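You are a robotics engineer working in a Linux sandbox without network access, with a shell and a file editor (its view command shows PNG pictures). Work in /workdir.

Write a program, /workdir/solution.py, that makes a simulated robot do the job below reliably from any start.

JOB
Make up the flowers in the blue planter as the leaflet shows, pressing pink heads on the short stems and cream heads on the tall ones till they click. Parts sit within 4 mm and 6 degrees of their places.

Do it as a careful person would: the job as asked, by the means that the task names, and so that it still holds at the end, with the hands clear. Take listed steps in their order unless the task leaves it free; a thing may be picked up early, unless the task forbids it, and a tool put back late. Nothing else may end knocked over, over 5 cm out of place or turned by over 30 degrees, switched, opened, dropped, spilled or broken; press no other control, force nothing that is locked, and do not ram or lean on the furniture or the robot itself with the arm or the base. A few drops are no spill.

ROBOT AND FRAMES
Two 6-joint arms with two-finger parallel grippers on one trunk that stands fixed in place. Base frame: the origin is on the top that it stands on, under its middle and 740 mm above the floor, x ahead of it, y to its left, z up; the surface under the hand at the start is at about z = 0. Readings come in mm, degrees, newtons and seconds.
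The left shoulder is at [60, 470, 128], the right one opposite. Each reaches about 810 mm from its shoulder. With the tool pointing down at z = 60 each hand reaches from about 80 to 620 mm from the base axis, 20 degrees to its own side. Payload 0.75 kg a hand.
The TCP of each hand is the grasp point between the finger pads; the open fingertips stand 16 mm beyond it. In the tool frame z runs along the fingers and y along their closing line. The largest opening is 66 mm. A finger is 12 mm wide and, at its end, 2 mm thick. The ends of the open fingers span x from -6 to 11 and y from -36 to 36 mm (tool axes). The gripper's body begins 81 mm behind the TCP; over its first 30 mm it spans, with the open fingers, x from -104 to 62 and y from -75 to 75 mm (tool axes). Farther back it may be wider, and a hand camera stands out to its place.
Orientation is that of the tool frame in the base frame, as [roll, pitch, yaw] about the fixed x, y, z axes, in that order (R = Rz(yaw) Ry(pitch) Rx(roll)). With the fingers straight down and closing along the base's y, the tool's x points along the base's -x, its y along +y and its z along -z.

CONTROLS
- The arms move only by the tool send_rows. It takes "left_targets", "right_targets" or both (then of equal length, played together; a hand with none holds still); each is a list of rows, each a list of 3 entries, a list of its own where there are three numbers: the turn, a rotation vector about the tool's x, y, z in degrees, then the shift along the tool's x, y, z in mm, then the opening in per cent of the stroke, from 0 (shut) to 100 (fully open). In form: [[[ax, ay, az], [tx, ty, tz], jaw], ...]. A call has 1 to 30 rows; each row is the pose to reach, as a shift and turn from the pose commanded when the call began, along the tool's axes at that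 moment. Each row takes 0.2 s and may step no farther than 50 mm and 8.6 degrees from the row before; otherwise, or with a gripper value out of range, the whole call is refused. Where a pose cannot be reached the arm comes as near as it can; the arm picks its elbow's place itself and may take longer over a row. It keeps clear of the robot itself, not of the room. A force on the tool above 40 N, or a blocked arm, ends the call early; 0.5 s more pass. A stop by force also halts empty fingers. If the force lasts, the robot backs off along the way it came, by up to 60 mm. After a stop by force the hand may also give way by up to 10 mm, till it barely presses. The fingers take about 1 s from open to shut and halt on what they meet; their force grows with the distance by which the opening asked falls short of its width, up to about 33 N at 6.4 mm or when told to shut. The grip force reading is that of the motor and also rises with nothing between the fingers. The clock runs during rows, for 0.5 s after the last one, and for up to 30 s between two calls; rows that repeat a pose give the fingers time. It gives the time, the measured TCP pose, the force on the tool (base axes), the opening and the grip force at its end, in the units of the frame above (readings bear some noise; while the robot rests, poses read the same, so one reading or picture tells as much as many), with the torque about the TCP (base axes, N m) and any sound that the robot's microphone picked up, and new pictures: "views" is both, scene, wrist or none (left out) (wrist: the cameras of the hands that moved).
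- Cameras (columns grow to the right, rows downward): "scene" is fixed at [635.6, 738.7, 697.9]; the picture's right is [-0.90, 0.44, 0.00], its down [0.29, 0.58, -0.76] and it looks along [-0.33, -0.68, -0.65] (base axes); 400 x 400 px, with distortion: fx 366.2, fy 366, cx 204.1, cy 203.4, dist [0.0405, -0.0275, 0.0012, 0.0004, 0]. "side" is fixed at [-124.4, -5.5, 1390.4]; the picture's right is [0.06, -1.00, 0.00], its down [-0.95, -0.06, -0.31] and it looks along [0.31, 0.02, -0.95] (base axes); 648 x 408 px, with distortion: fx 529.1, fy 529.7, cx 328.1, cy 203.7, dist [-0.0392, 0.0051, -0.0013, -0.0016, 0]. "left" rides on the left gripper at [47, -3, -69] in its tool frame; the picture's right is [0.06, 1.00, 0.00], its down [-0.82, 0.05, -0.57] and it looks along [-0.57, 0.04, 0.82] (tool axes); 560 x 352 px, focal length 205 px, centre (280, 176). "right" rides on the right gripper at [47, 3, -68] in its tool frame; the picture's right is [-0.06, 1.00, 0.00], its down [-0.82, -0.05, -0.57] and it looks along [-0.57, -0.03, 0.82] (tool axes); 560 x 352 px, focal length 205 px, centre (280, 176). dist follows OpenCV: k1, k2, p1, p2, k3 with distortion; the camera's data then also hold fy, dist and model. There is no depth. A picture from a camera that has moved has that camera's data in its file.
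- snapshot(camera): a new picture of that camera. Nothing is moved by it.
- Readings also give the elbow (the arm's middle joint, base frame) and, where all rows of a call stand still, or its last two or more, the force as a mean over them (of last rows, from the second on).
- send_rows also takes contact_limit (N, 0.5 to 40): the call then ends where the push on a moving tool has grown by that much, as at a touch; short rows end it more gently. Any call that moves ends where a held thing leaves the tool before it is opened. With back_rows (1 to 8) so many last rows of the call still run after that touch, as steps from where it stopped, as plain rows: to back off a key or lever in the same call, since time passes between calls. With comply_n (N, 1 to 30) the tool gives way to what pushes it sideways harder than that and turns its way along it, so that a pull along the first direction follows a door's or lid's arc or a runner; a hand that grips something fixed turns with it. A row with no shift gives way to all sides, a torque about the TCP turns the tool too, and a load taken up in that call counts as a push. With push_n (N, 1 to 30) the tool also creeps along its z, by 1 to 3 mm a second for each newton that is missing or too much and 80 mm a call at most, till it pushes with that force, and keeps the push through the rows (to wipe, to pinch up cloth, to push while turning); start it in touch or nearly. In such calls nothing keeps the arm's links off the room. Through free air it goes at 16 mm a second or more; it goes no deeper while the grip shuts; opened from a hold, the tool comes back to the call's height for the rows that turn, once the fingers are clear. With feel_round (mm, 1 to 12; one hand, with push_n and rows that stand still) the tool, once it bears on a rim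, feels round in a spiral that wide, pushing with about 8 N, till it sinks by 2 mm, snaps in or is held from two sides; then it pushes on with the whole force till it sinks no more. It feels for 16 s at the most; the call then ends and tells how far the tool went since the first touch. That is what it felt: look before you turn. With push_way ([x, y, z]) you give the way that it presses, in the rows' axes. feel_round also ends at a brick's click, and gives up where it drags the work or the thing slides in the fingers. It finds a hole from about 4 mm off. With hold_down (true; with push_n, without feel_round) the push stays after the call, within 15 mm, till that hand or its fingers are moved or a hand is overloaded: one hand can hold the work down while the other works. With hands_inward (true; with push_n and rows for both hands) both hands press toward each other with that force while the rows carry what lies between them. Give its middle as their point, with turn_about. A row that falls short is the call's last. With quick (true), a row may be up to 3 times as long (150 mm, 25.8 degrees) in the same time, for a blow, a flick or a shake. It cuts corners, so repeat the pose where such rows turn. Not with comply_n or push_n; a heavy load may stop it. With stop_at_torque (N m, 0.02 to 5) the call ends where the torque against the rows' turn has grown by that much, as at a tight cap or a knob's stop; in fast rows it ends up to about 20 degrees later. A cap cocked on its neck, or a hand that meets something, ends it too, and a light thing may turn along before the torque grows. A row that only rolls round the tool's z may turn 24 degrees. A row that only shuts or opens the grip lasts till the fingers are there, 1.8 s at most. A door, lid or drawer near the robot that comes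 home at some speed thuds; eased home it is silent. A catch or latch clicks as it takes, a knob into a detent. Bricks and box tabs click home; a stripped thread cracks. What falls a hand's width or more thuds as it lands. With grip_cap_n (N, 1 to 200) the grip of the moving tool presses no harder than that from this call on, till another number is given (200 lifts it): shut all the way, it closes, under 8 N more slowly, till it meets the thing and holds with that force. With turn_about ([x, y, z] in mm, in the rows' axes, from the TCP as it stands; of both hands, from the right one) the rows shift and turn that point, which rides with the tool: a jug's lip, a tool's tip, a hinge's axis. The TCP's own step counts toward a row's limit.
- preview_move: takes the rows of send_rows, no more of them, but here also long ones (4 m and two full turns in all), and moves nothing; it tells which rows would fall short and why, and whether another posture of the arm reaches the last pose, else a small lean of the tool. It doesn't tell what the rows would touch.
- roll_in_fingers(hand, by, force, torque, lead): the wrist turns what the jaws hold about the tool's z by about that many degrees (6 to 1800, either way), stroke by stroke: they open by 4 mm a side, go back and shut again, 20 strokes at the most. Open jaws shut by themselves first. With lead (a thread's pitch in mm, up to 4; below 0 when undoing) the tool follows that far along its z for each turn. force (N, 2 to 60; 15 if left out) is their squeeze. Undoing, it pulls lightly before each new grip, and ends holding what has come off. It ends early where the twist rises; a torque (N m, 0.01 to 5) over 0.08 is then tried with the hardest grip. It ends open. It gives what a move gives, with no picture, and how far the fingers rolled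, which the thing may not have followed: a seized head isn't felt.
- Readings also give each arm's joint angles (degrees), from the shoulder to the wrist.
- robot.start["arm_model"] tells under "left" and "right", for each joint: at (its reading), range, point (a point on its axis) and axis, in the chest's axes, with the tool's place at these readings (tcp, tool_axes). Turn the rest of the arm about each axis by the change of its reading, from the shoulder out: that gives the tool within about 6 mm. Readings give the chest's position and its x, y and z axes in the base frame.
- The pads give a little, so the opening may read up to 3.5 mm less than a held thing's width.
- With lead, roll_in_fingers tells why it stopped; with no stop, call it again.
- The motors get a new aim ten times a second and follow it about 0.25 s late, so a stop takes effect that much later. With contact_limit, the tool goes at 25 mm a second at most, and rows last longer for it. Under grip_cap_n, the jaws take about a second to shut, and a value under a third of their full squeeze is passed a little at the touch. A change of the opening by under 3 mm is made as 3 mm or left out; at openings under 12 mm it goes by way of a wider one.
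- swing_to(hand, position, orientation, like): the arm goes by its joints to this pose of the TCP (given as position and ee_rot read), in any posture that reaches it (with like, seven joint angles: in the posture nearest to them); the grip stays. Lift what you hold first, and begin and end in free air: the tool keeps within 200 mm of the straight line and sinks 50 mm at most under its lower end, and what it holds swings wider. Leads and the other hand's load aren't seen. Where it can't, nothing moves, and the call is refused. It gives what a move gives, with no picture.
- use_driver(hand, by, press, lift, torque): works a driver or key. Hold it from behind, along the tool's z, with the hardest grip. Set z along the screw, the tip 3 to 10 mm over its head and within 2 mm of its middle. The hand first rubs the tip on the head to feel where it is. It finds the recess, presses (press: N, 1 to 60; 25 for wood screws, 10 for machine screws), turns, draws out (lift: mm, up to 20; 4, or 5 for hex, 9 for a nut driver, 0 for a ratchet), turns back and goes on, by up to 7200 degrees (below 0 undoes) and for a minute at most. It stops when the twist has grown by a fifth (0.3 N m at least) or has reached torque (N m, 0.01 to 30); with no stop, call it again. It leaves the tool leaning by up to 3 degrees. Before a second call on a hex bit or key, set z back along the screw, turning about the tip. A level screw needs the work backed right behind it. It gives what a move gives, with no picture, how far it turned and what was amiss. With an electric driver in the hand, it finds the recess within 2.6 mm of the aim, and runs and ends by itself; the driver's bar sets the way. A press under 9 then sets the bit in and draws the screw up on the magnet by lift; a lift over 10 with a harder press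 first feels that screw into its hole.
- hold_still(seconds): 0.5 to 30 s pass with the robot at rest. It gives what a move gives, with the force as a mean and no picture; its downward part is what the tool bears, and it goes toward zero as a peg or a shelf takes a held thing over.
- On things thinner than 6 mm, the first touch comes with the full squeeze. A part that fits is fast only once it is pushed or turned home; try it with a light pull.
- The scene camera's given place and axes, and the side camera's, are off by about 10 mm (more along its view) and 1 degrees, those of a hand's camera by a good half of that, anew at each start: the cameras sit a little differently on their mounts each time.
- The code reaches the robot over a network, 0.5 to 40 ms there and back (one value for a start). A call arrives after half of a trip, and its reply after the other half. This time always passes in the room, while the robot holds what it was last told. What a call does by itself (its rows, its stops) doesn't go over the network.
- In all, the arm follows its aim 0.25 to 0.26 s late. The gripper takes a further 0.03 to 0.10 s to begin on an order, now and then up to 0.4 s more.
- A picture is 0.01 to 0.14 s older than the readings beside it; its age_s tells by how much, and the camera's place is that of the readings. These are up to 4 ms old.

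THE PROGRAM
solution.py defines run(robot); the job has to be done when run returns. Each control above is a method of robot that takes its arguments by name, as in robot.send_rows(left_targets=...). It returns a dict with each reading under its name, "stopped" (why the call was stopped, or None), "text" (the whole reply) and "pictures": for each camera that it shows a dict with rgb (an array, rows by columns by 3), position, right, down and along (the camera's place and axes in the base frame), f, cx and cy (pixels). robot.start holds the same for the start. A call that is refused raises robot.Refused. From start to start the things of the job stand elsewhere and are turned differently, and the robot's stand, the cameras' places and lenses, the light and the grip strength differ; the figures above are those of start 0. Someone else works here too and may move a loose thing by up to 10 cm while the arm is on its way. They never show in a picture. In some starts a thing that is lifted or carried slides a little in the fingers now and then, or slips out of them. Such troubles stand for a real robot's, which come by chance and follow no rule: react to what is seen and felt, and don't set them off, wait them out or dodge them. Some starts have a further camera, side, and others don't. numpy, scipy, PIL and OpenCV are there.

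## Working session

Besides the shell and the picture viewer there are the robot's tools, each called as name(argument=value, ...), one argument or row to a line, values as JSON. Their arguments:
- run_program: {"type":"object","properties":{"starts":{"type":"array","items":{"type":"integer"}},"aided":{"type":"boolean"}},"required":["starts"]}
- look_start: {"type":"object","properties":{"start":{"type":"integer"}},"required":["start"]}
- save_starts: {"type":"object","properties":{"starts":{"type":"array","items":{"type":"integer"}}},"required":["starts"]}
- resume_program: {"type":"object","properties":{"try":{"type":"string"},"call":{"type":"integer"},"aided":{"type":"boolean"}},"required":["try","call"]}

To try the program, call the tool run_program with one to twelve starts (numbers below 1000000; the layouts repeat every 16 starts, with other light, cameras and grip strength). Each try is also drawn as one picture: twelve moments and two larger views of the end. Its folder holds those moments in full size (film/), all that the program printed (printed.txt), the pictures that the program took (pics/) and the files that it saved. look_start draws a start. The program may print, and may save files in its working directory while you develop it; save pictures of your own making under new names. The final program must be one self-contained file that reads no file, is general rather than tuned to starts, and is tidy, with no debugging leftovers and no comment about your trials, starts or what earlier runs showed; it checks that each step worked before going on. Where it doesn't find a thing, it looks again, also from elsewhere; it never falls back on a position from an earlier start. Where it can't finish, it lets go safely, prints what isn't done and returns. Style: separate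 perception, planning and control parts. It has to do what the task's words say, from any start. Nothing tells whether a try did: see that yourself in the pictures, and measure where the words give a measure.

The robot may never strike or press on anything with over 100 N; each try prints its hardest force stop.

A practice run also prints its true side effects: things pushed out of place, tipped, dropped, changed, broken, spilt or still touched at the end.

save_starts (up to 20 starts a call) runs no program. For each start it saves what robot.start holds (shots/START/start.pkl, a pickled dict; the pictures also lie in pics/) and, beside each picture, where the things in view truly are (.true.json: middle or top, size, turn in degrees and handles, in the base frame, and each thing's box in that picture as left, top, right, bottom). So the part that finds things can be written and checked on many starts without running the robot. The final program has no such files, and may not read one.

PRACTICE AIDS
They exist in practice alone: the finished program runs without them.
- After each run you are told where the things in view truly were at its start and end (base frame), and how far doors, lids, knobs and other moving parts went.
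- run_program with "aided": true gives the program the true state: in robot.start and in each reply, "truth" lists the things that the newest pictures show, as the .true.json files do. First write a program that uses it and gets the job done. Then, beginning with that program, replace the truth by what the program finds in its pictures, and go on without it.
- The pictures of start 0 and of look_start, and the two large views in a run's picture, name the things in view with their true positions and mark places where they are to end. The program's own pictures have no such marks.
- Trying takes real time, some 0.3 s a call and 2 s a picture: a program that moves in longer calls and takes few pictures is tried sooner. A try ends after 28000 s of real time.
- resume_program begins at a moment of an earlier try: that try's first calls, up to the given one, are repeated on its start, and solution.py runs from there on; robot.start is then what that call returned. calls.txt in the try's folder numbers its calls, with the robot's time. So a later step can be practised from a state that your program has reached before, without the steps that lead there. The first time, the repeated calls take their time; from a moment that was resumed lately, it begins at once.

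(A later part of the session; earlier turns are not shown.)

```bash
cd /workdir; cat src/e_find.py
```

```text
from d_fit import *
# ======================================================================================
# Perception: finding the parts
# ======================================================================================

LEAST_AGREEMENT = 0.35


def open_mask(view):
    """One where neither the fingers nor an arm are in the camera's way, else zero."""
    mask = clear_mask(view).astype(np.uint8)
    for hand, model in view.models.items():
        centres, radii = model.balls(view.joints[hand], view.openings[hand])
        first = HAND_BALLS if hand == view.hand else 0
        for pixel, depth, radius in zip(*view.project(centres[first:]), radii[first:]):
            if depth > radius and np.abs(pixel).max() < 2000:
                size = 1.1 * radius * view.focal / depth * np.sqrt(norm(view.local_rays(pixel)))
                cv2.circle(mask, pixel.astype(int), int(size + 2), 0, -1)
    return mask


class Evidence:
    """Tells for points in space by how many pictures a colour is borne out there, less those that deny it."""

    NEUTRAL, SCALE = 70, 200.0

    def __init__(self, views):
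        self.views, self.maps = views, {}
        for view in views:
            mask = open_mask(view)
            for colour in ('stalk', 'leaf', 'pink', 'cream', 'oak', 'blue'):
                amount = (self.SCALE * COLOURS[colour](*tints(view))).astype(np.uint8)
                self.maps.setdefault(colour, []).append(np.where(mask, amount, np.uint8(self.NEUTRAL)))
            view.cache.pop('tints')

    def support(self, colour, points, slack=0, shown=None):
        """slack widens the colour by so many pixels; shown(eye) tells which points a camera can see."""
        flat = np.zeros(((points.size // 1500 + 1) * 500, 3), np.float32)
        flat[:points.size // 3] = points.reshape(-1, 3)
        total = np.zeros(points.shape[:-1], np.float32)
        for view, image in zip(self.views, self.maps[colour]):
            if slack:
                image = cv2.dilate(image, np.ones((2 * slack + 1, 2 * slack + 1), np.uint8))
            x, y, depth = cv2.split(cv2.transform(flat.reshape(-1, 500, 3), inverse(view.camera)[:3]))
            scale = np.float32(view.focal) / np.maximum(depth, np.float32(1e-3))
            amount = cv2.remap(image, x * scale + np.float32(view.centre[0]), y * scale + np.float32(view.centre[1]),
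                               cv2.INTER_LINEAR, borderValue=self.NEUTRAL)
            vote = (amount - np.float32(self.NEUTRAL)) * np.minimum(scale * 2.3, 1) ** 2 * (depth > 40)
            total += vote.ravel()[:total.size].reshape(total.shape) * (1 if shown is None else shown(view.eye))
        return total / self.SCALE

    def peaks(self, colour, low, high, least):
        """Points of a 3 mm lattice with at least this support."""
        coarse = lattice(low, high, 9.0).reshape(-1, 3)
        coarse = coarse[self.support(colour, coarse, 4) > least]
        fine = (coarse[:, None] + lattice([-3] * 3, [3] * 3, 3.0).reshape(-1, 3)).reshape(-1, 3)
        return fine[self.support(colour, fine) > least]

    def denies(self, stem, stretches):
        """Whether a stem's line is seen not to be green in one of some stretches, each from and to a height."""
        heights = np.linspace(*np.transpose(stretches), 6)[..., None]
        return self.support('stalk', stem.at(heights), 1).mean(0).min() < -0.2

    def explain(self, thing):
        """Makes the pixels that a known thing covers count neither for nor against anything else."""
        for k, view in enumerate(self.views):
            for piece in SHAPES[thing.kind]:
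                pixels, depth = view.project(carry(thing.frame, piece.corners))
                if depth.min() > 20:
                    hull = cv2.convexHull(pixels.astype(np.float32)).round().astype(np.int32)
                    for images in self.maps.values():
                        cv2.fillConvexPoly(images[k], hull, self.NEUTRAL)
                        cv2.polylines(images[k], [hull], True, self.NEUTRAL, 4)


def fit_thing(thing, views, reach, slack=1.0, screens=(), shapes=SHAPES):
    """Fits a loose thing to the views that see it best; slack scales how far it may be off."""
    def closeness(view):
        pixel, depth = view.project(thing.middle)
        return (depth > 30) * sample(clear_mask(view), pixel[None, None])[0, 0] / norm(view.eye - thing.middle)

    spread = {'planter': [4, 4, 1, 0.2, 0.2, 2], 'block': [4, 4, 2, 1, 1, 2]}.get(thing.kind, [3, 3, 3, 4, 4, 0.1])
    above = -np.inf
    if thing.kind == 'planter':
        above = thing.at(35)[2]
    elif 'stem' in thing.kind and thing.axis[2] > 0.95:
        above = thing.at(55)[2]
    best = sorted(views, key=closeness, reverse=True)[:10]
    return Fit(shapes[thing.kind], thing.frame, best, slack * np.array(spread),
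               (0, 0, LENGTH[thing.kind] / 2), thing.frame[:3, :3], above=above, screens=screens).run(reach)


def narrowing(stem, end, view, screens):
    """By how much (mm) a stem looks thinner at one end than a little farther along; NaN if that isn't seen."""
    way = np.sign(LENGTH[stem.kind] / 2 - end)
    rod = lathe([(end, STEM_RADIUS), (end + 26 * way, STEM_RADIUS)], 'green')
    for _, points, pixels, normals in outline(view, stem.frame, [rod], screens=screens, spacing=0.7):
        pixel_size = view.project(stem.at(end))[1] / view.focal
        miss, clearness = find_edges(view, 'green', pixels, normals, max(1.8 / pixel_size, 1.5))
        along = way * (carry(inverse(stem.frame), points)[:, 2] - end)
        side = (points - stem.at(end)) @ unit(np.cross(stem.axis, view.eye - stem.at(end))) / STEM_RADIUS
        strips = [miss[(np.abs(along - middle) < half) & (sign * side > 0.9) & (clearness > 0.5)]
                  for middle, half in ((18, 5), (5, 3)) for sign in (1, -1)]
        if min(map(len, strips)) > 3 and abs(unit(view.eye - stem.at(end)) @ stem.axis) < 0.8:
            return pixel_size * np.array([np.median(strip) for strip in strips]) @ [1, 1, -1, -1]
    return np.nan


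def refit_thing(thing, view, reach, screens):
    """Fits a loose thing to a picture from near by; a head or a lying stem may turn out to be another way round."""
    best = fit_thing(thing, [view], reach, 1.0, screens, RAISED_SHAPES)
    if 'stem' in thing.kind and thing.axis[2] < 0.95:
        stem, length = Thing(thing.kind, best.frame), LENGTH[thing.kind]
        foot, top = (narrowing(stem, end, view, screens) - (STEM_RADIUS - PEG_RADIUS) for end in (0, length))
        log('ends', foot, top)  # dev
        if np.nansum([foot, -top]) > 0.4:
            best.frame = upright_frame(stem.at(length), -stem.axis)
    if 'head' in thing.kind and best.evenness < 0.8:
        bowl, least = carry(best.frame, BOWL_HEIGHT * UP), max(best.evenness + 0.12, 0.68)
        for axis in np.vstack([UP, -UP, sphere_directions(40)]):
            fit = fit_thing(Thing(thing.kind, upright_frame(bowl - BOWL_HEIGHT * axis, axis)), [view], 4, 1.5, screens,
                            RAISED_SHAPES)
            if fit.evenness > least:
                best, least = fit, fit.evenness
    return best


def best_fit(kind, frames, views, reach, slack):
    """The thing as it fits best, starting from each of the frames, and how well it does."""
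    if not frames:
        return None, 0
    fit = max((fit_thing(Thing(kind, frame), views, reach, slack) for frame in frames), key=lambda f: f.agreement)
    return Thing(kind, fit.frame).settled(), fit.agreement


def box_frames(evidence, kind, low, high, foot, pitches):
    """Frames in which the planter or the block may stand at a level, going by the patch of its colour and size."""
    colour, size, level = ('blue', PLANTER_SIZE, 36) if kind == 'planter' else ('oak', BLOCK_SIZE, 46)
    spots = lattice([*low[:2], foot + level], [*high[:2], foot + level], 4.0)[:, :, 0]
    support = np.clip(evidence.support(colour, spots), -2, 2)
    found = []
    for angle in np.arange(0, 180, 4) * DEG:
        local = np.abs(lattice([-160, -160, 0], [160, 160, 0], 4.0)[:, :, 0] @ axis_turn(2, angle))
        outside = (local - size / 2)[..., :2].max(2)
        kernel = (outside < 0) - 0.6 * ((outside > 8) & (outside < 24))
        score = cv2.filter2D(support, -1, kernel / (outside < 0).sum(), borderType=cv2.BORDER_CONSTANT)
        found.append((score.max(), angle, spots.reshape(-1, 3)[score.argmax()] - level * UP))
    score, angle, centre = max(found, key=lambda entry: entry[0])
    return [pose(centre + shift * heading(angle), axis_turn(2, angle + flip) @ axis_turn(1, pitch * DEG))
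            for shift in (0, -14, 14, -28, 28) for flip in (0, np.pi)[:1 + (kind == 'block')] for pitch in pitches
            if score > 0.7]


def find_box(evidence, kind, low, high, seated):
    """The planter or the block, which unless seated may also rest on the planter's rim; None if there is none."""
    stands = [(PLANTER_FLOOR * seated, [0])]
    if kind == 'block' and not seated:
        stands += [(PLANTER_RIM, [0]), ((PLANTER_RIM + PLANTER_FLOOR) / 2, [-8, 8])]
    best, least = None, 0.25
    for stand in stands:
        frames = box_frames(evidence, kind, low, high, *stand) if least < 0.55 else []
        thing, agreement = best_fit(kind, frames, evidence.views, 10, 1.5)
        log('box', kind, stand, agreement, thing and thing.middle)  # dev
        if agreement > least:
            best, least = thing, agreement
    return best


def trace_line(evidence, point):
    """The green line through a point: a point on it, its direction, and its two ends from there."""
    ways = sphere_directions(700)
    way = ways[evidence.support('stalk', point + ways[:, None] * np.arange(-6, 43, 4)[:, None]).sum(1).argmax()]
    along = np.arange(-201, 202, 3.0)
    for _ in range(3):
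        across = lattice([-4, -4, 0], [4, 4, 0], 2.0).reshape(-1, 3) @ turn_between(UP, way).T
        spots = point + along[:, None, None] * way + across
        support = evidence.support('stalk', spots)
        summed = np.cumsum(support.max(1) - 0.3 * support[len(along) // 2].max())
        first, last = summed[:len(along) // 2].argmin() + 1, len(along) // 2 + summed[len(along) // 2:].argmax()
        spots, weight = spots[first:last + 1].reshape(-1, 3), np.maximum(support[first:last + 1].ravel(), 1e-3) ** 2
        ends = point + along[[first, last], None] * way
        if along[last] - along[first] < 30:
            break
        middle = np.average(spots, 0, weight)
        way = np.linalg.eigh(np.cov(spots.T, aweights=weight))[1][:, 2]
        point = middle + (point - middle) @ way * way
    return point, way, np.sort((ends - point) @ way)


def name_rod(evidence, point, way, ends):
    """What a green line is: a sprig, a stem or (None) neither."""
    if ends[1] - ends[0] < 40:
        return None, 0
    along = np.arange(-250, 251, 2.0)
    ring = 9 * heading(np.arange(6) * np.pi / 3) @ turn_between(UP, way).T
    line = point + along[:, None] * way
    stalk, leaves = evidence.support('stalk', line), np.median(evidence.support('leaf', line[:, None] + ring), 1)
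    sprigs = []
    for sign in (1, -1):
        for foot in along[np.abs(along - ends[int(sign < 0)]) < 40]:
            height = sign * (along - foot)
            leafy = leaves[(height > 80) & (height < 110)].mean()
            bare = stalk[(height > 0) & (height < BARE_STALK)].mean() - 0.3 * stalk[np.abs(height + 7) < 7].mean()
            sprigs.append((leafy + bare, leafy, upright_frame(point + foot * way, sign * way)))
    _, leafy, frame = max(sprigs, key=lambda entry: entry[0])
    if leafy > 0.3:
        return best_fit('sprig', [frame], evidence.views, 3, 1)
    bottom, top = sorted(point + ends[:, None] * way, key=lambda end: end[2])
    way, length = unit(top - bottom), ends[1] - ends[0]
    between = (LENGTH['short stem'] + LENGTH['tall stem']) / 2
    if way[2] > 0.95 and top[2] > 120:
        # The line may also seem to end where the pictures do.
        tall = Thing('tall stem', upright_frame(top - LENGTH['tall stem'] * way, way)).settled()
        if top[2] - 7 < between and evidence.denies(tall, [(152, 178)]):
            return best_fit('short stem', [upright_frame(top - LENGTH['short stem'] * way, way)], evidence.views, 4, 1)
        return best_fit(tall.kind, [tall.frame], evidence.views, 4, 1)
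    if length > 100:
        kind = 'short stem' if length < between else 'tall stem'
        frames = [upright_frame((top + bottom - sign * LENGTH[kind] * way) / 2, sign * way) for sign in (1, -1)]
        return best_fit(kind, frames, evidence.views, 4, 1)
    return None, 0


def name_head(evidence, point, heights):
    """The head that has the point on its axis at one of these heights; None if there is no bowl."""
    axes = np.vstack([UP, -UP, sphere_directions(150)])
    axes, feet = np.vstack([axes] * len(heights)), np.vstack([point - height * axes for height in heights])
    possible = (feet + 25 * axes)[:, 2] > 10
    if not possible.any():
        return None, 0
    axes, feet = axes[possible], feet[possible]
    centres = feet + 25 * axes
    green = (evidence.support('stalk', feet + 37 * axes, 1, lambda eye: (unit(eye - centres) * axes).sum(1) > 0.45)
             + evidence.support('stalk', feet + 5 * axes, 0, lambda eye: (unit(eye - centres) * axes).sum(1) < 0.35))
    rings = np.array([15 * heading(np.arange(8) * np.pi / 4) @ turn_between(UP, axis).T for axis in axes])
    pink, cream = (evidence.support(colour, centres[:, None] + rings).mean(1) for colour in ('pink', 'cream'))
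    kind, bowl = ('pink head', pink) if pink.max() > 0.5 * max(cream.max(), 1) else ('cream head', cream)
    score, frames = np.where(bowl > 0, green + bowl, -np.inf), []
    while len(frames) < 4 and score.max() > 0:
        best = score.argmax()
        frames.append(upright_frame(feet[best], axes[best]))
        score[(axes @ axes[best] > 0.9) & (norm(feet - feet[best]) < 20)] = -np.inf
    return best_fit(kind, frames, evidence.views, 4, 1.5)


def find_small_parts(evidence, low, high, allowed):
    """Sprigs, stems and heads in a box of space, the clearest first; allowed(points) rules places out."""
    things = []
    for colour, size, heights in (('stalk', 8, (36, 7)), ('pink', 25, (25,))):
        spots = evidence.peaks(colour, low, high, 0.9)
        spots = spots[allowed(spots) & ((colour == 'stalk') | (spots[:, 2] < 90))]
        for _ in range(40):
            support = evidence.support(colour, spots)
            spots, support = spots[support > 0.9], support[support > 0.9]
            if not len(spots):
                break
            spot, thing, agreement = spots[support.argmax()], None, 0
            if colour == 'stalk':
                thing, agreement = name_rod(evidence, *trace_line(evidence, spot))
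            if agreement < LEAST_AGREEMENT and spot[2] < 110:
                near = norm(spots - spot) < size
                thing, agreement = name_head(evidence, np.average(spots[near], 0, support[near] ** 4), heights)
            if agreement >= LEAST_AGREEMENT and not any(thing.same_as(other) for other in things):
                things.append(thing)
                evidence.explain(thing)
            spots = spots[norm(spots - spot) > 1.7 * size]
    return things


def between_pads(kind, frame):
    """A part's frame in the tool's, as shut fingers make it: centred and, unless it is round, squared up."""
    grip = carry(inverse(frame), GRIP_POINT) * UP
    if kind == 'block':
        square = turn_between(frame[:3, 1], EY * np.sign(frame[1, 1]))
    else:
        square = turn_between(frame[:3, 2], frame[:3, 2] * [1, 'head' in kind, 1])
    return pose(carry(frame, grip) * [1, 0, 1], square @ frame[:3, :3]) @ pose(-grip)


# How a held part may have slipped, the likeliest first: how unlikely that is, its swivel between the fingers
# (degrees), and its slides along itself and toward the fingertips (mm).
SLIPS = sorted((abs(angle) / 300 + abs(slide) / 120 + out / 100, angle, slide, out) for angle, slide, out in
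               itertools.product((0, -9, 9, -20, 20, -34, 34, -50, 50), (0, -5, 5, -11, 11, -19, 19), (0, 7)))


def find_held(held, hand, view, screens, by_foot):
    """Fits a held part, in its hand's tool frame, to the other hand's picture; None if that doesn't show it well.

    by_foot asks that the part's lower end be seen as well.
    """
    tool = view.models[hand].tool(view.joints[hand])
    need = by_foot * {'block': 0, 'head': 0.3}.get(family(held.kind), 0.65)
    spread, axes = [3, 3, 3, 1.5, 4, 1], np.eye(3)
    if 'head' in held.kind:
        # A bowl may sit askew in any way, but a picture only tells its turn about the line of sight.
        spread, axes = [3, 3, 3, 1.5, 1.5, 7], turn_between(UP, carry(inverse(tool), view.eye) - held.middle)
    best, best_score = None, 0.45
    for doubt, angle, slide, out in SLIPS:
        frame = (pose(GRIP_POINT + out * UP, axis_turn(1, angle * DEG)) @ pose(-GRIP_POINT)
                 @ held.frame @ pose(slide * UP))
        fit = Fit(RAISED_SHAPES[held.kind], frame, [view], spread, carry(inverse(frame), GRIP_POINT) * UP, axes, tool,
                  screens=screens).run(5)
        score = fit.agreement * (1 - need * (1 - fit.end_seen(0))) * min(len(fit.hits) / 20, 1) - doubt
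        if score > best_score:
            best, best_score = fit, score
        if best_score > max(0.65 - 2 * doubt, 0.5):
            break
    return best


def find_base(base, seat, view, screens):
    """Fits the part that another is to go into or onto, near the seat; None if the picture doesn't show it there."""
    if 'stem' not in base.kind:
        fit = Fit(SHAPES[base.kind], base.frame, [view], [3, 3, 3, 0.4, 0.4, 1], seat, screens=screens,
                  above=base.at(LENGTH[base.kind] - 9)[2]).run(6)
        return fit if fit.agreement > 0.5 else None
    for rise in (0, -4, 4):
        fit = Fit(SHAPES[base.kind], shifted(base.frame, rise * UP), [view], [3, 3, 3, 1, 1, 0.1], seat,
                  above=carry(base.frame, seat)[2] - 40, screens=screens).run(6)
        if fit.agreement > 0.5 and fit.end_seen(seat[2]) > 0.6:
            return fit
    return None


def comes_along(stem, head, view, screens):
    """Whether a stem has come up with a head that was lifted: the gap is green, and the tip is not in its place."""
    top = LENGTH[stem.kind] * UP
    tip = carry(stem.frame, top)
    hanging = Fit(SHAPES[stem.kind], shifted(stem.frame, head.at(3) - tip), [view], [1.5, 1.5, 1, 0.1, 0.1, 0.1], top,
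                  above=tip[2] + 2, screens=head.solids()).run(3)
    standing = find_base(stem, top, view, screens + head.solids())
    log('comes along?', hanging.agreement, len(hanging.hits), standing and standing.frame[2, 3] - stem.frame[2, 3], 'gap', (head.at(0) - tip)[2])  # dev
    return hanging.agreement > 0.5 and (standing is None or abs(standing.frame[2, 3] - stem.frame[2, 3]) > 2.5)


def shows_part(view, part, screens):
    """Whether a picture shows a part where it is believed to be; None if it shows too little of that place."""
    fit = Fit(RAISED_SHAPES[part.kind], part.frame, [view], [2.5, 2.5, 2.5, 1, 1, 1], screens=screens).run(5)
    log('shows', part.kind, round(fit.agreement, 2), len(fit.hits), fit.moved[:3])  # dev
    show('fitted', (view, fit.frame, fit))  # dev
    return None if len(fit.hits) < 8 else bool(fit.agreement > 0.4)


class Gauge:
    """Where a held part's foot has to go, in its arm's own terms.

    Each picture shows both the foot and its seat, so that the errors of the camera's place cancel out;
    what the pictures tell across their lines of sight is put together.
    """

    def __init__(self, held, base, seat):
        self.part, self.base, self.seat = Thing(held.kind, held.frame), Thing(base.kind, base.frame), seat
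        self.foot, self.goal, self.last = held.at(0), carry(base.frame, seat), None
        self.doubt = (3 + 0.025 * norm(self.foot)) ** 2 * np.eye(3)

    @property
    def spread(self):
        """How far the goal may be off sideways."""
        return np.sqrt(np.linalg.eigvalsh(self.doubt[:2, :2])[1])

    def add(self, eye, part, base):
        """Takes in the fits of the part and of its base to one picture."""
        tool = part.carrier
        foot, axes = carry(tool, self.foot), tool[:3, :3]
        if self.last is not None:
            self.doubt += (0.1 + 0.015 * norm(foot - self.last)) ** 2 * np.eye(3)
        across = upright_frame(foot, foot - eye)[:3, :2].T
        news = across @ (foot - (tool @ part.frame)[:3, 3] + carry(base.frame, self.seat) - self.goal)
        noise = axes @ part.doubt_at(np.zeros(3)) @ axes.T + base.doubt_at(self.seat)
        noise = across @ noise @ across.T + np.diag([0.6, 0.15]) ** 2
        if news @ np.linalg.solve(across @ self.doubt @ across.T + noise, news) > 20:
            log('   surprise', news)  # dev
            self.doubt += 9 * np.eye(3)
        gain = self.doubt @ across.T @ np.linalg.inv(across @ self.doubt @ across.T + noise)
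        self.goal, self.doubt, self.last = self.goal + gain @ news, self.doubt - gain @ across @ self.doubt, foot
        self.part.frame, self.base.frame = part.frame, base.frame
        log('   goal', self.goal, 'change', gain @ news, 'sd', self.spread, 'tilt', (tool @ part.frame)[:2, 2] / DEG)  # dev

    def depth(self, tool):
        """How far below its seat the foot is."""
        return self.goal[2] - carry(tool, self.foot)[2]

    def aside(self, tool):
        """How far beside its seat the foot is."""
        return (carry(tool, self.foot) - self.goal) * [1, 1, 0]

    def over_seat(self, tool, height):
        """The tool pose that holds the part upright so high over its seat; a block also lines up with its base."""
        axes = (tool @ self.part.frame)[:3, :3]
        change = turn_between(axes[:, 2], UP)
        if self.part.kind == 'block':
            change = axis_turn(2, wrap(bearing(self.base.frame[:3, 0]) - bearing(change @ axes[:, 0]), np.pi)) @ change
        return pose(self.goal + height * UP, change @ tool[:3, :3]) @ pose(-self.foot)
```

```bash
cd /workdir; cat src/j_skills.py
```

```text
from i_rig import *
# ======================================================================================
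# Control: handling the parts
# ======================================================================================

ROD_DEPTH, PEG_ENTERED, TRIES_PER_GRIP = 25.0, 1.0, 4
# By family of parts: the ranges and slopes from which to watch one go in, and the spots to be seen round its seat.
WATCH = {'block': ((250, 300, 380, 480), (22, 32, 42), np.array([[x, 0, 5] for x in (-130, -60, 60, 130)])),
         'head': ((135, 165, 210, 280, 380), (10, 2, 20, 32), np.outer([-6, 0, 6, 14], UP)),
         **dict.fromkeys(('sprig', 'stem'), ((165, 200, 260, 340, 450), (33, 24, 45), np.outer([1, 12, 30, 55], UP)))}
# How well (mm) the seat has to be measured before a part is led in.
AIM_WITHIN = {'block': 1.3, 'sprig': 1.2, 'stem': 1.2, 'head': 0.7}


class Astray(Setback):
    """What a part was to go into or onto is not where it was."""


def backed(tool, by):
    return shifted(tool, -by * tool[:3, 2])


def has_slipped(held, grip):
    """Whether a held part sits so differently from a planned grip that the plan no longer holds."""
    slide = carry(inverse(held.frame), GRIP_POINT) - carry(grip.tool, GRIP_POINT)
    return abs(slide[2]) > 6 or held.axis @ grip.tool[2, :3] < np.cos(10 * DEG)


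class Place:
    """Where a part belongs: on a base, at a seat given in the base's frame, sunk in by a depth."""

    def __init__(self, kind, base, seat, depth):
        self.kind, self.base, self.seat, self.depth = kind, base, np.array(seat, float), depth

    @property
    def frame(self):
        return self.base.frame @ pose(self.seat - self.depth * UP)

    def goal(self):
        """A rod is let go part way in, and slides home by itself; the block had better not be turned round."""
        early = self.depth - ROD_DEPTH if self.base.kind == 'block' else 0
        return Goal(shifted(self.frame, early * UP) @ spins_for(self.kind), True,
                    np.array([0, 4]) if self.kind == 'block' else 0)

    def holds(self, part):
        """Whether a part is believed to be in this place."""
        return part.kind == self.kind and part.axis[2] > 0.99 and norm(part.at(0) - self.frame[:3, 3]) < 6

    def settle(self, part):
        """Takes it that a part is in this place."""
        part.frame = laid_level(self.frame, pose(self.frame[:3, 3], part.frame[:3, :3]))
        part.fitted = True
        return part


class Skills:
    """Picks parts up, hands them over, puts them down and fits them; a step that fails raises a setback."""

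    def __init__(self, rig):
        self.rig = rig

    @property
    def room(self):
        return self.rig.room

    @contextlib.contextmanager
    def way_out(self, arm, opening, tool=None):
        """After a setback at close quarters, a hand that holds nothing opens and goes back to a pose."""
        tool = arm.tool if tool is None else tool
        try:
            yield
        except Setback:
            if not arm.held:
                arm.grip(opening)
                arm.go_straight(tool, 8)
            raise

    def confirm(self, arm, thing, reach, may_hide=False):
        """Refines where a loose thing is, by the camera of the hand that goes for it; a setback if it isn't there.

        From close by it may be hidden, as a sprig's stalk is behind its leaves; it is then left where it was seen.
        """
        fit = refit_thing(thing, arm.look(), reach, self.rig.screens([thing]))
        log('confirm', thing.kind, round(fit.agreement, 2), len(fit.hits), fit.moved[:3], fit.moved[3:] / DEG)  # dev
        show('confirm', *[(view, fit.frame, fit) for view in fit.views])  # dev
        if may_hide and len(fit.hits) < 8:
            return
        if fit.agreement < LEAST_AGREEMENT:
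            raise Setback(f'the {thing.kind} is not where it was', thing.middle)
        thing.frame = fit.frame
        thing.settled()

    @staticmethod
    def close_on(arm, thing, grasp, where=None):
        """Moves in the last bit and shuts the fingers."""
        arm.creep(np.zeros(3), grasp[:3, 3], grasp[:3, 2])
        if (grasp[:3, 3] - arm.tool[:3, 3]) @ grasp[:3, 2] > 4:
            raise Setback(f'the fingers did not get round the {thing.kind}', where)
        part = inverse(arm.tool) @ thing.frame
        arm.grip(0)
        log('closed', arm.opening, arm.link.reply[arm.hand + '_finger_force'], between_pads(thing.kind, part)[:3, 3], between_pads(thing.kind, part)[:3, 2])  # dev
        if not is_held_width(thing.kind, arm.opening):
            raise Setback(f'the fingers did not shut on the {thing.kind}', where)
        arm.held, arm.tries_left = Thing(thing.kind, between_pads(thing.kind, part)), TRIES_PER_GRIP

    def pick(self, thing, motion):
        """Takes a loose thing and lifts it, looking at it again and again on the way in."""
        rig, arm = self.rig, self.rig.arms[motion.hand]
        rig.park(rig.other(arm))
        rig.move(arm, motion.postures[0])
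        self.confirm(arm, thing, 7)
        arm.grip(motion.opening)
        with self.way_out(arm, motion.opening):
            for back in (30, 9):
                motion = rig.planner.adjusted_pick(thing, motion)
                grasp = arm.model.tool(motion.postures[AT_PART])
                if motion.cost > WORST_COST or pose_gap(grasp, arm.tool)[1] > 35 * DEG:
                    raise Setback(f'the {thing.kind} lies otherwise than it seemed')
                rig.slide(arm, backed(grasp, back), 8)
                self.confirm(arm, thing, 4, may_hide=True)
            self.close_on(arm, thing, grasp, thing.middle)
            self.room.things.remove(thing)
            lifted = arm.go_straight(shifted(arm.tool, PICK_WAY[-1][1] * UP), 8)
            rig.check_hold(arm)
            if not lifted:
                self.let_go(arm)
                raise Setback(f'the {thing.kind} could not be lifted', thing.middle)

    def let_go(self, arm):
        """Opens the fingers; gives the part as it was let go."""
        part, arm.held = Thing(arm.held.kind, arm.tool @ arm.held.frame), None
        arm.grip(OPENING[family(part.kind)][1])
        self.room.things.append(part)
        return part

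    @staticmethod
    def draw_back(arm):
        arm.go_straight(backed(arm.tool, PLACE_WAY[-1][0]), 8)

    def hand_over(self, give, take):
        """Passes the held part to the other hand, whose camera leads it to its grip."""
        rig = self.rig
        giver, taker = rig.arms[give.hand], rig.arms[take.hand]
        rig.park(taker)
        rig.move(giver, give.postures[-1])
        taker.grip(take.opening)
        rig.move(taker, take.postures[0])
        seen = Thing(giver.held.kind, giver.held.frame)
        with self.way_out(taker, take.opening):
            for back in (30, 9):
                view = taker.look()
                rig.check_hold(giver)
                fit = find_held(seen, giver.hand, view, rig.screens((), [giver]), False)
                if fit is None:
                    raise Setback(f'the {seen.kind} is not to be seen in the fingers')
                log('handover', round(fit.agreement, 2), len(fit.hits), fit.moved[:3], fit.moved[3:] / DEG)  # dev
                show('handover', (view, giver.tool @ fit.frame, fit))  # dev
                seen.frame, giver.held.frame = fit.frame, between_pads(seen.kind, fit.frame)
                if has_slipped(giver.held, give.grip):
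                    raise Setback(f'the {seen.kind} has slipped in the fingers')
                part = Thing(seen.kind, giver.tool @ fit.frame)
                grasps = part.frame @ spins_for(part.kind, 2) @ take.grip.tool
                grasp = min(grasps, key=lambda tool: pose_gap(tool, taker.tool)[1])
                rig.slide(taker, backed(grasp, back), 8)
            # Should this grip miss, the part sits otherwise than it seems, and is better put down and taken anew.
            giver.tries_left = min(giver.tries_left, 0)
            self.close_on(taker, part, grasp)
        giver.held = None
        giver.grip(give.opening)
        giver.go_straight(backed(giver.tool, HANDOVER_WAY[0][0]), 8)
        rig.check_hold(taker)
        rig.park(giver)

    def put_down(self, motion):
        """Sets the held part down on the table; gives the part."""
        rig, arm = self.rig, self.rig.arms[motion.hand]
        rig.park(rig.other(arm))
        rig.move(arm, motion.postures[0])
        down = arm.model.tool(motion.postures[AT_PART])
        with self.way_out(arm, motion.opening):
            rig.slide(arm, shifted(down, 12 * UP), 8)
        arm.creep(np.zeros(3), down[:3, 3] - 2 * UP, -UP, 2.0, 4.0)
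        part = self.let_go(arm).settled()
        self.draw_back(arm)
        return part

    def lower_and_release(self, arm):
        """Lets the held part down where the hand is, for want of a better way to be rid of it."""
        start, (centres, radii) = arm.tool, arm.model.balls(arm.q, arm.opening, arm.load)
        arm.go_straight(shifted(start, -(centres[:, 2] - radii - 4).min() * UP), 5, contact_limit=15)
        self.let_go(arm)
        arm.go_straight(start, 8)

    def fit(self, place, motion):
        """Brings the held part to its place and fits it there; gives the part."""
        rig, arm = self.rig, self.rig.arms[motion.hand]
        watcher = rig.other(arm)
        rig.park(watcher)
        rig.move(arm, motion.postures[0])
        level, home = arm.tool[2, 3], True
        try:
            gauge = self.line_up(arm, watcher, place, motion.grip)
            if place.kind == 'block':
                self.seat_block(arm, place, gauge)
            elif 'head' in place.kind:
                home = self.press_head(arm, watcher, place, gauge)
            else:
                self.insert_rod(arm, gauge)
        except Setback:
            if arm.held:
                arm.go_straight(shifted(arm.tool, max(level - arm.tool[2, 3], 0) * UP), 6)
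            else:
                arm.grip(motion.opening)
                self.draw_back(arm)
            raise
        part = place.settle(self.let_go(arm))
        part.home = home
        self.draw_back(arm)
        return part

    def measure(self, arm, watcher, place, gauge):
        """Takes a picture into the gauge; gives which of 'part' and 'base' it failed to show."""
        view, screens = watcher.look(), self.rig.screens([place.base], [arm])
        self.rig.check_hold(arm)
        part = find_held(gauge.part, arm.hand, view, screens + gauge.base.solids(), True)
        held = Thing(place.kind, arm.tool @ (part or gauge.part).frame)
        base = find_base(gauge.base, place.seat, view, screens + held.solids())
        log('gauge', *[fit and (round(fit.agreement, 2), len(fit.hits), round(fit.end_seen(end), 2)) for fit, end in ((part, 0), (base, place.seat[2]))])  # dev
        show('gauge', (view, held.frame, part or Fit(SHAPES[place.kind], held.frame, [], [1] * 6)), (view, (base or gauge.base).frame, base or Fit(SHAPES[place.base.kind], held.frame, [], [1] * 6)))  # dev
        if part and base:
            gauge.add(view.eye, part, base)
            arm.held.frame = between_pads(place.kind, part.frame)
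        return [name for name, fit in (('part', part), ('base', base)) if not fit]

    def line_up(self, arm, watcher, place, grip):
        """Brings the part's foot just above its seat, watched from two sides by the other hand's camera."""
        rig, gauge, unseen = self.rig, Gauge(arm.held, place.base, place.seat), []
        ranges, slopes, spots = WATCH[family(place.kind)]
        seat, spots = carry(place.base.frame, place.seat), carry(place.base.frame, place.seat + spots)
        green = [solid for thing in self.room.things if thing is not place.base
                 and family(thing.kind) in ('sprig', 'stem') for solid in thing.solids()]
        sight = Sight(spots, ranges, slopes, [place.base], green * (place.kind != 'block'))
        if place.kind == 'block':
            sight.used.append(carry(place.base.frame, 300 * EX))
        for _ in range(5):
            first = gauge.last is None
            sight.points = np.vstack([spots] + [carry(arm.tool, arm.held.at(5))] * first)
            if not rig.turn_to(watcher, sight):
                break
            eye, missing = carry(watcher.tool, watcher.model.mount[:3, 3]), self.measure(arm, watcher, place, gauge)
            if missing:
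                unseen += missing
                sight.useless.append(eye)
                if first and unseen.count('base') > 1:
                    break
                continue
            sight.used = [eye] + sight.used * (not first)
            if has_slipped(arm.held, grip):
                raise Setback(f'the {place.kind} has slipped in the fingers')
            if first:
                rig.slide(arm, gauge.over_seat(arm.tool, 24), 8)
                rig.slide(arm, gauge.over_seat(arm.tool, 14), 5)
                if 'head' in place.kind:
                    self.measure(arm, watcher, place, gauge)
            elif gauge.spread < AIM_WITHIN[family(place.kind)]:
                break
        if gauge.last is None and 'base' in unseen:
            raise Astray(f'the {place.base.kind} is not where it was', seat)
        if gauge.spread > 2 * AIM_WITHIN[family(place.kind)]:
            raise Setback(f'the {place.kind} and its place cannot be seen well')
        drift = (carry(gauge.base.frame, place.seat) - seat) * [0.4, 0.4, 0]
        self.room.move_arrangement(place.base, shifted(place.base.frame, drift))
        rig.slide(arm, gauge.over_seat(arm.tool, 10), 4)
        return gauge

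    def find_opening(self, arm, gauge, depth, resistance):
        """Lowers the foot so far into its seat; where it lands on the rim, feels round for the opening."""
        arm.creep(gauge.foot, gauge.goal + 2.5 * UP, -UP, 2.5)
        arm.creep(gauge.foot, gauge.goal - depth * UP, -UP, 1.5, resistance)
        if gauge.depth(arm.tool) < depth - 2:
            log('feeling at', gauge.depth(arm.tool), gauge.goal - carry(arm.tool, gauge.foot))  # dev
            above = gauge.goal + (1.5 - gauge.depth(arm.tool)) * UP
            arm.relax()
            self.rig.slide(arm, shifted(arm.tool, above + 3 * UP - carry(arm.tool, gauge.foot)), 2)
            arm.creep(gauge.foot, above, -UP, 1.5, resistance)
            arm.push_down(5, feel_round=5)
        self.rig.check_hold(arm)

    def sink(self, arm, gauge, depth):
        """Lowers a part that has entered its seat straight down to a depth; gives by how much it falls short."""
        to_go = depth - gauge.depth(arm.tool)
        if to_go < -4:
            self.rig.slide(arm, shifted(arm.tool, -to_go * UP), 5)
        elif gauge.depth(arm.tool) > 3.5:
            arm.creep(gauge.foot, carry(arm.tool, gauge.foot) - to_go * UP, -UP, 4.5, 8.0)
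        log('depth', gauge.depth(arm.tool))  # dev
        self.rig.check_hold(arm)
        return depth - gauge.depth(arm.tool)

    def seat_block(self, arm, place, gauge):
        """If one end catches on the rim, the block swivels; it is then drawn lengthwise till that end drops in."""
        self.find_opening(arm, gauge, 8, 6.0)
        short = self.sink(arm, gauge, place.depth + 3)
        for way in (gauge.base.frame[:3, 0], -gauge.base.frame[:3, 0]):
            if 7 < short < place.depth - 5:
                arm.relax()
                self.rig.slide(arm, shifted(arm.tool, 7 * UP), 3)
                arm.creep(gauge.foot, gauge.goal + 9 * way - gauge.depth(arm.tool) * UP, way)
                short = self.sink(arm, gauge, place.depth + 3)
        if short > 7:
            raise Setback('the block did not go into the planter')
        self.slide_back(arm, gauge)
        self.room.move_arrangement(place.base, shifted(place.base.frame, gauge.aside(arm.tool) * 0.7))

    @staticmethod
    def slide_back(arm, gauge):
        """If seating the block has dragged the planter, slides both back to where the planter stood."""
        arm.relax()
        aside = gauge.aside(arm.tool)
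        log('dragged', aside)  # dev
        if norm(aside) > 3:
            arm.creep(gauge.foot, carry(arm.tool, gauge.foot) - aside, -unit(aside), 2.5, 14.0)
            arm.relax()
            log('slid back', gauge.aside(arm.tool))  # dev

    def insert_rod(self, arm, gauge):
        self.find_opening(arm, gauge, 5, 4.0)
        if self.sink(arm, gauge, ROD_DEPTH) > 6:
            raise Setback(f'the {arm.held.kind} did not go into its hole')

    def press(self, arm, gauge, least=-np.inf):
        """Presses the head ever harder; true at its click. Gives up if it is held up above the least depth."""
        link, free = self.rig.link, arm.force[2]
        clicks = link.clicks
        arm.creep(gauge.foot, gauge.goal - 2.5 * UP, -UP, 1.2, 4.0, 0.75)
        for _ in range(18):
            log('      press', round(arm.force[2] - free, 1), round(gauge.depth(arm.tool), 1))  # dev
            if link.clicks > clicks or arm.force[2] - free > 9 and gauge.depth(arm.tool) < least:
                break
            if not arm.lean(-(4 if arm.force[2] < 34 else 14) * UP):
                break
        return link.clicks > clicks

    def has_caught(self, arm, watcher, place, gauge):
        """Lifts the head a little and looks whether it has caught on its stem; if so, lowers it again."""
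        arm.relax()
        arm.creep(gauge.foot, carry(arm.tool, gauge.foot) + 17 * UP, UP, 4.0)
        view, screens = watcher.look(), self.rig.screens([place.base], [arm])
        self.rig.check_hold(arm)
        part = find_held(gauge.part, arm.hand, view, screens + gauge.base.solids(), True) or gauge.part
        caught = comes_along(gauge.base, Thing(place.kind, arm.tool @ part.frame), view, screens)
        if caught:
            arm.creep(gauge.foot, gauge.goal + 3 * UP, -UP, 3.0)
        return caught

    @staticmethod
    def loosen(arm):
        """Opens the fingers for a moment, so that a head that sits askew on its stem can right itself."""
        arm.relax()
        arm.grip(arm.opening + 8)
        arm.relax()
        arm.grip(0)

    def press_head(self, arm, watcher, place, gauge):
        """Presses the head onto its stem; true if it clicked, false if it is on but did not."""
        arm.creep(gauge.foot, gauge.goal + 4.5 * UP, -UP, 2.0)
        self.measure(arm, watcher, place, gauge)
        clicked = self.press(arm, gauge, PEG_ENTERED)
        if not clicked:
            before = gauge.depth(arm.tool)
            arm.relax()
            if gauge.depth(arm.tool) > before + 1.5:
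                clicked = self.press(arm, gauge, PEG_ENTERED)
        if not clicked:
            if not self.has_caught(arm, watcher, place, gauge):
                raise Setback(f'the {place.kind} missed its stem')
            clicked = self.press(arm, gauge)
        for _ in range(3):
            if not clicked:
                self.loosen(arm)
                self.rig.check_hold(arm)
                clicked = self.press(arm, gauge)
        arm.relax()
        return clicked

    def check_fitted(self, part, watcher):
        """Looks whether a part sits in its place, from a second side if the first doesn't bear that out."""
        rig = self.rig
        screens = rig.screens([part], [rig.other(watcher)])
        view = watcher.look()
        verdicts = [shows_part(view, part, screens)]
        spot = part.at(min(60, LENGTH[part.kind] / 2 + 15))
        sight = Sight(spot[None], (200, 260, 340, 450), (30, 15, 45), [part])
        sight.useless.append(view.eye)
        if not verdicts[0] and rig.turn_to(watcher, sight):
            verdicts.append(shows_part(watcher.look(), part, screens))
        return any(verdicts) or False not in verdicts
```

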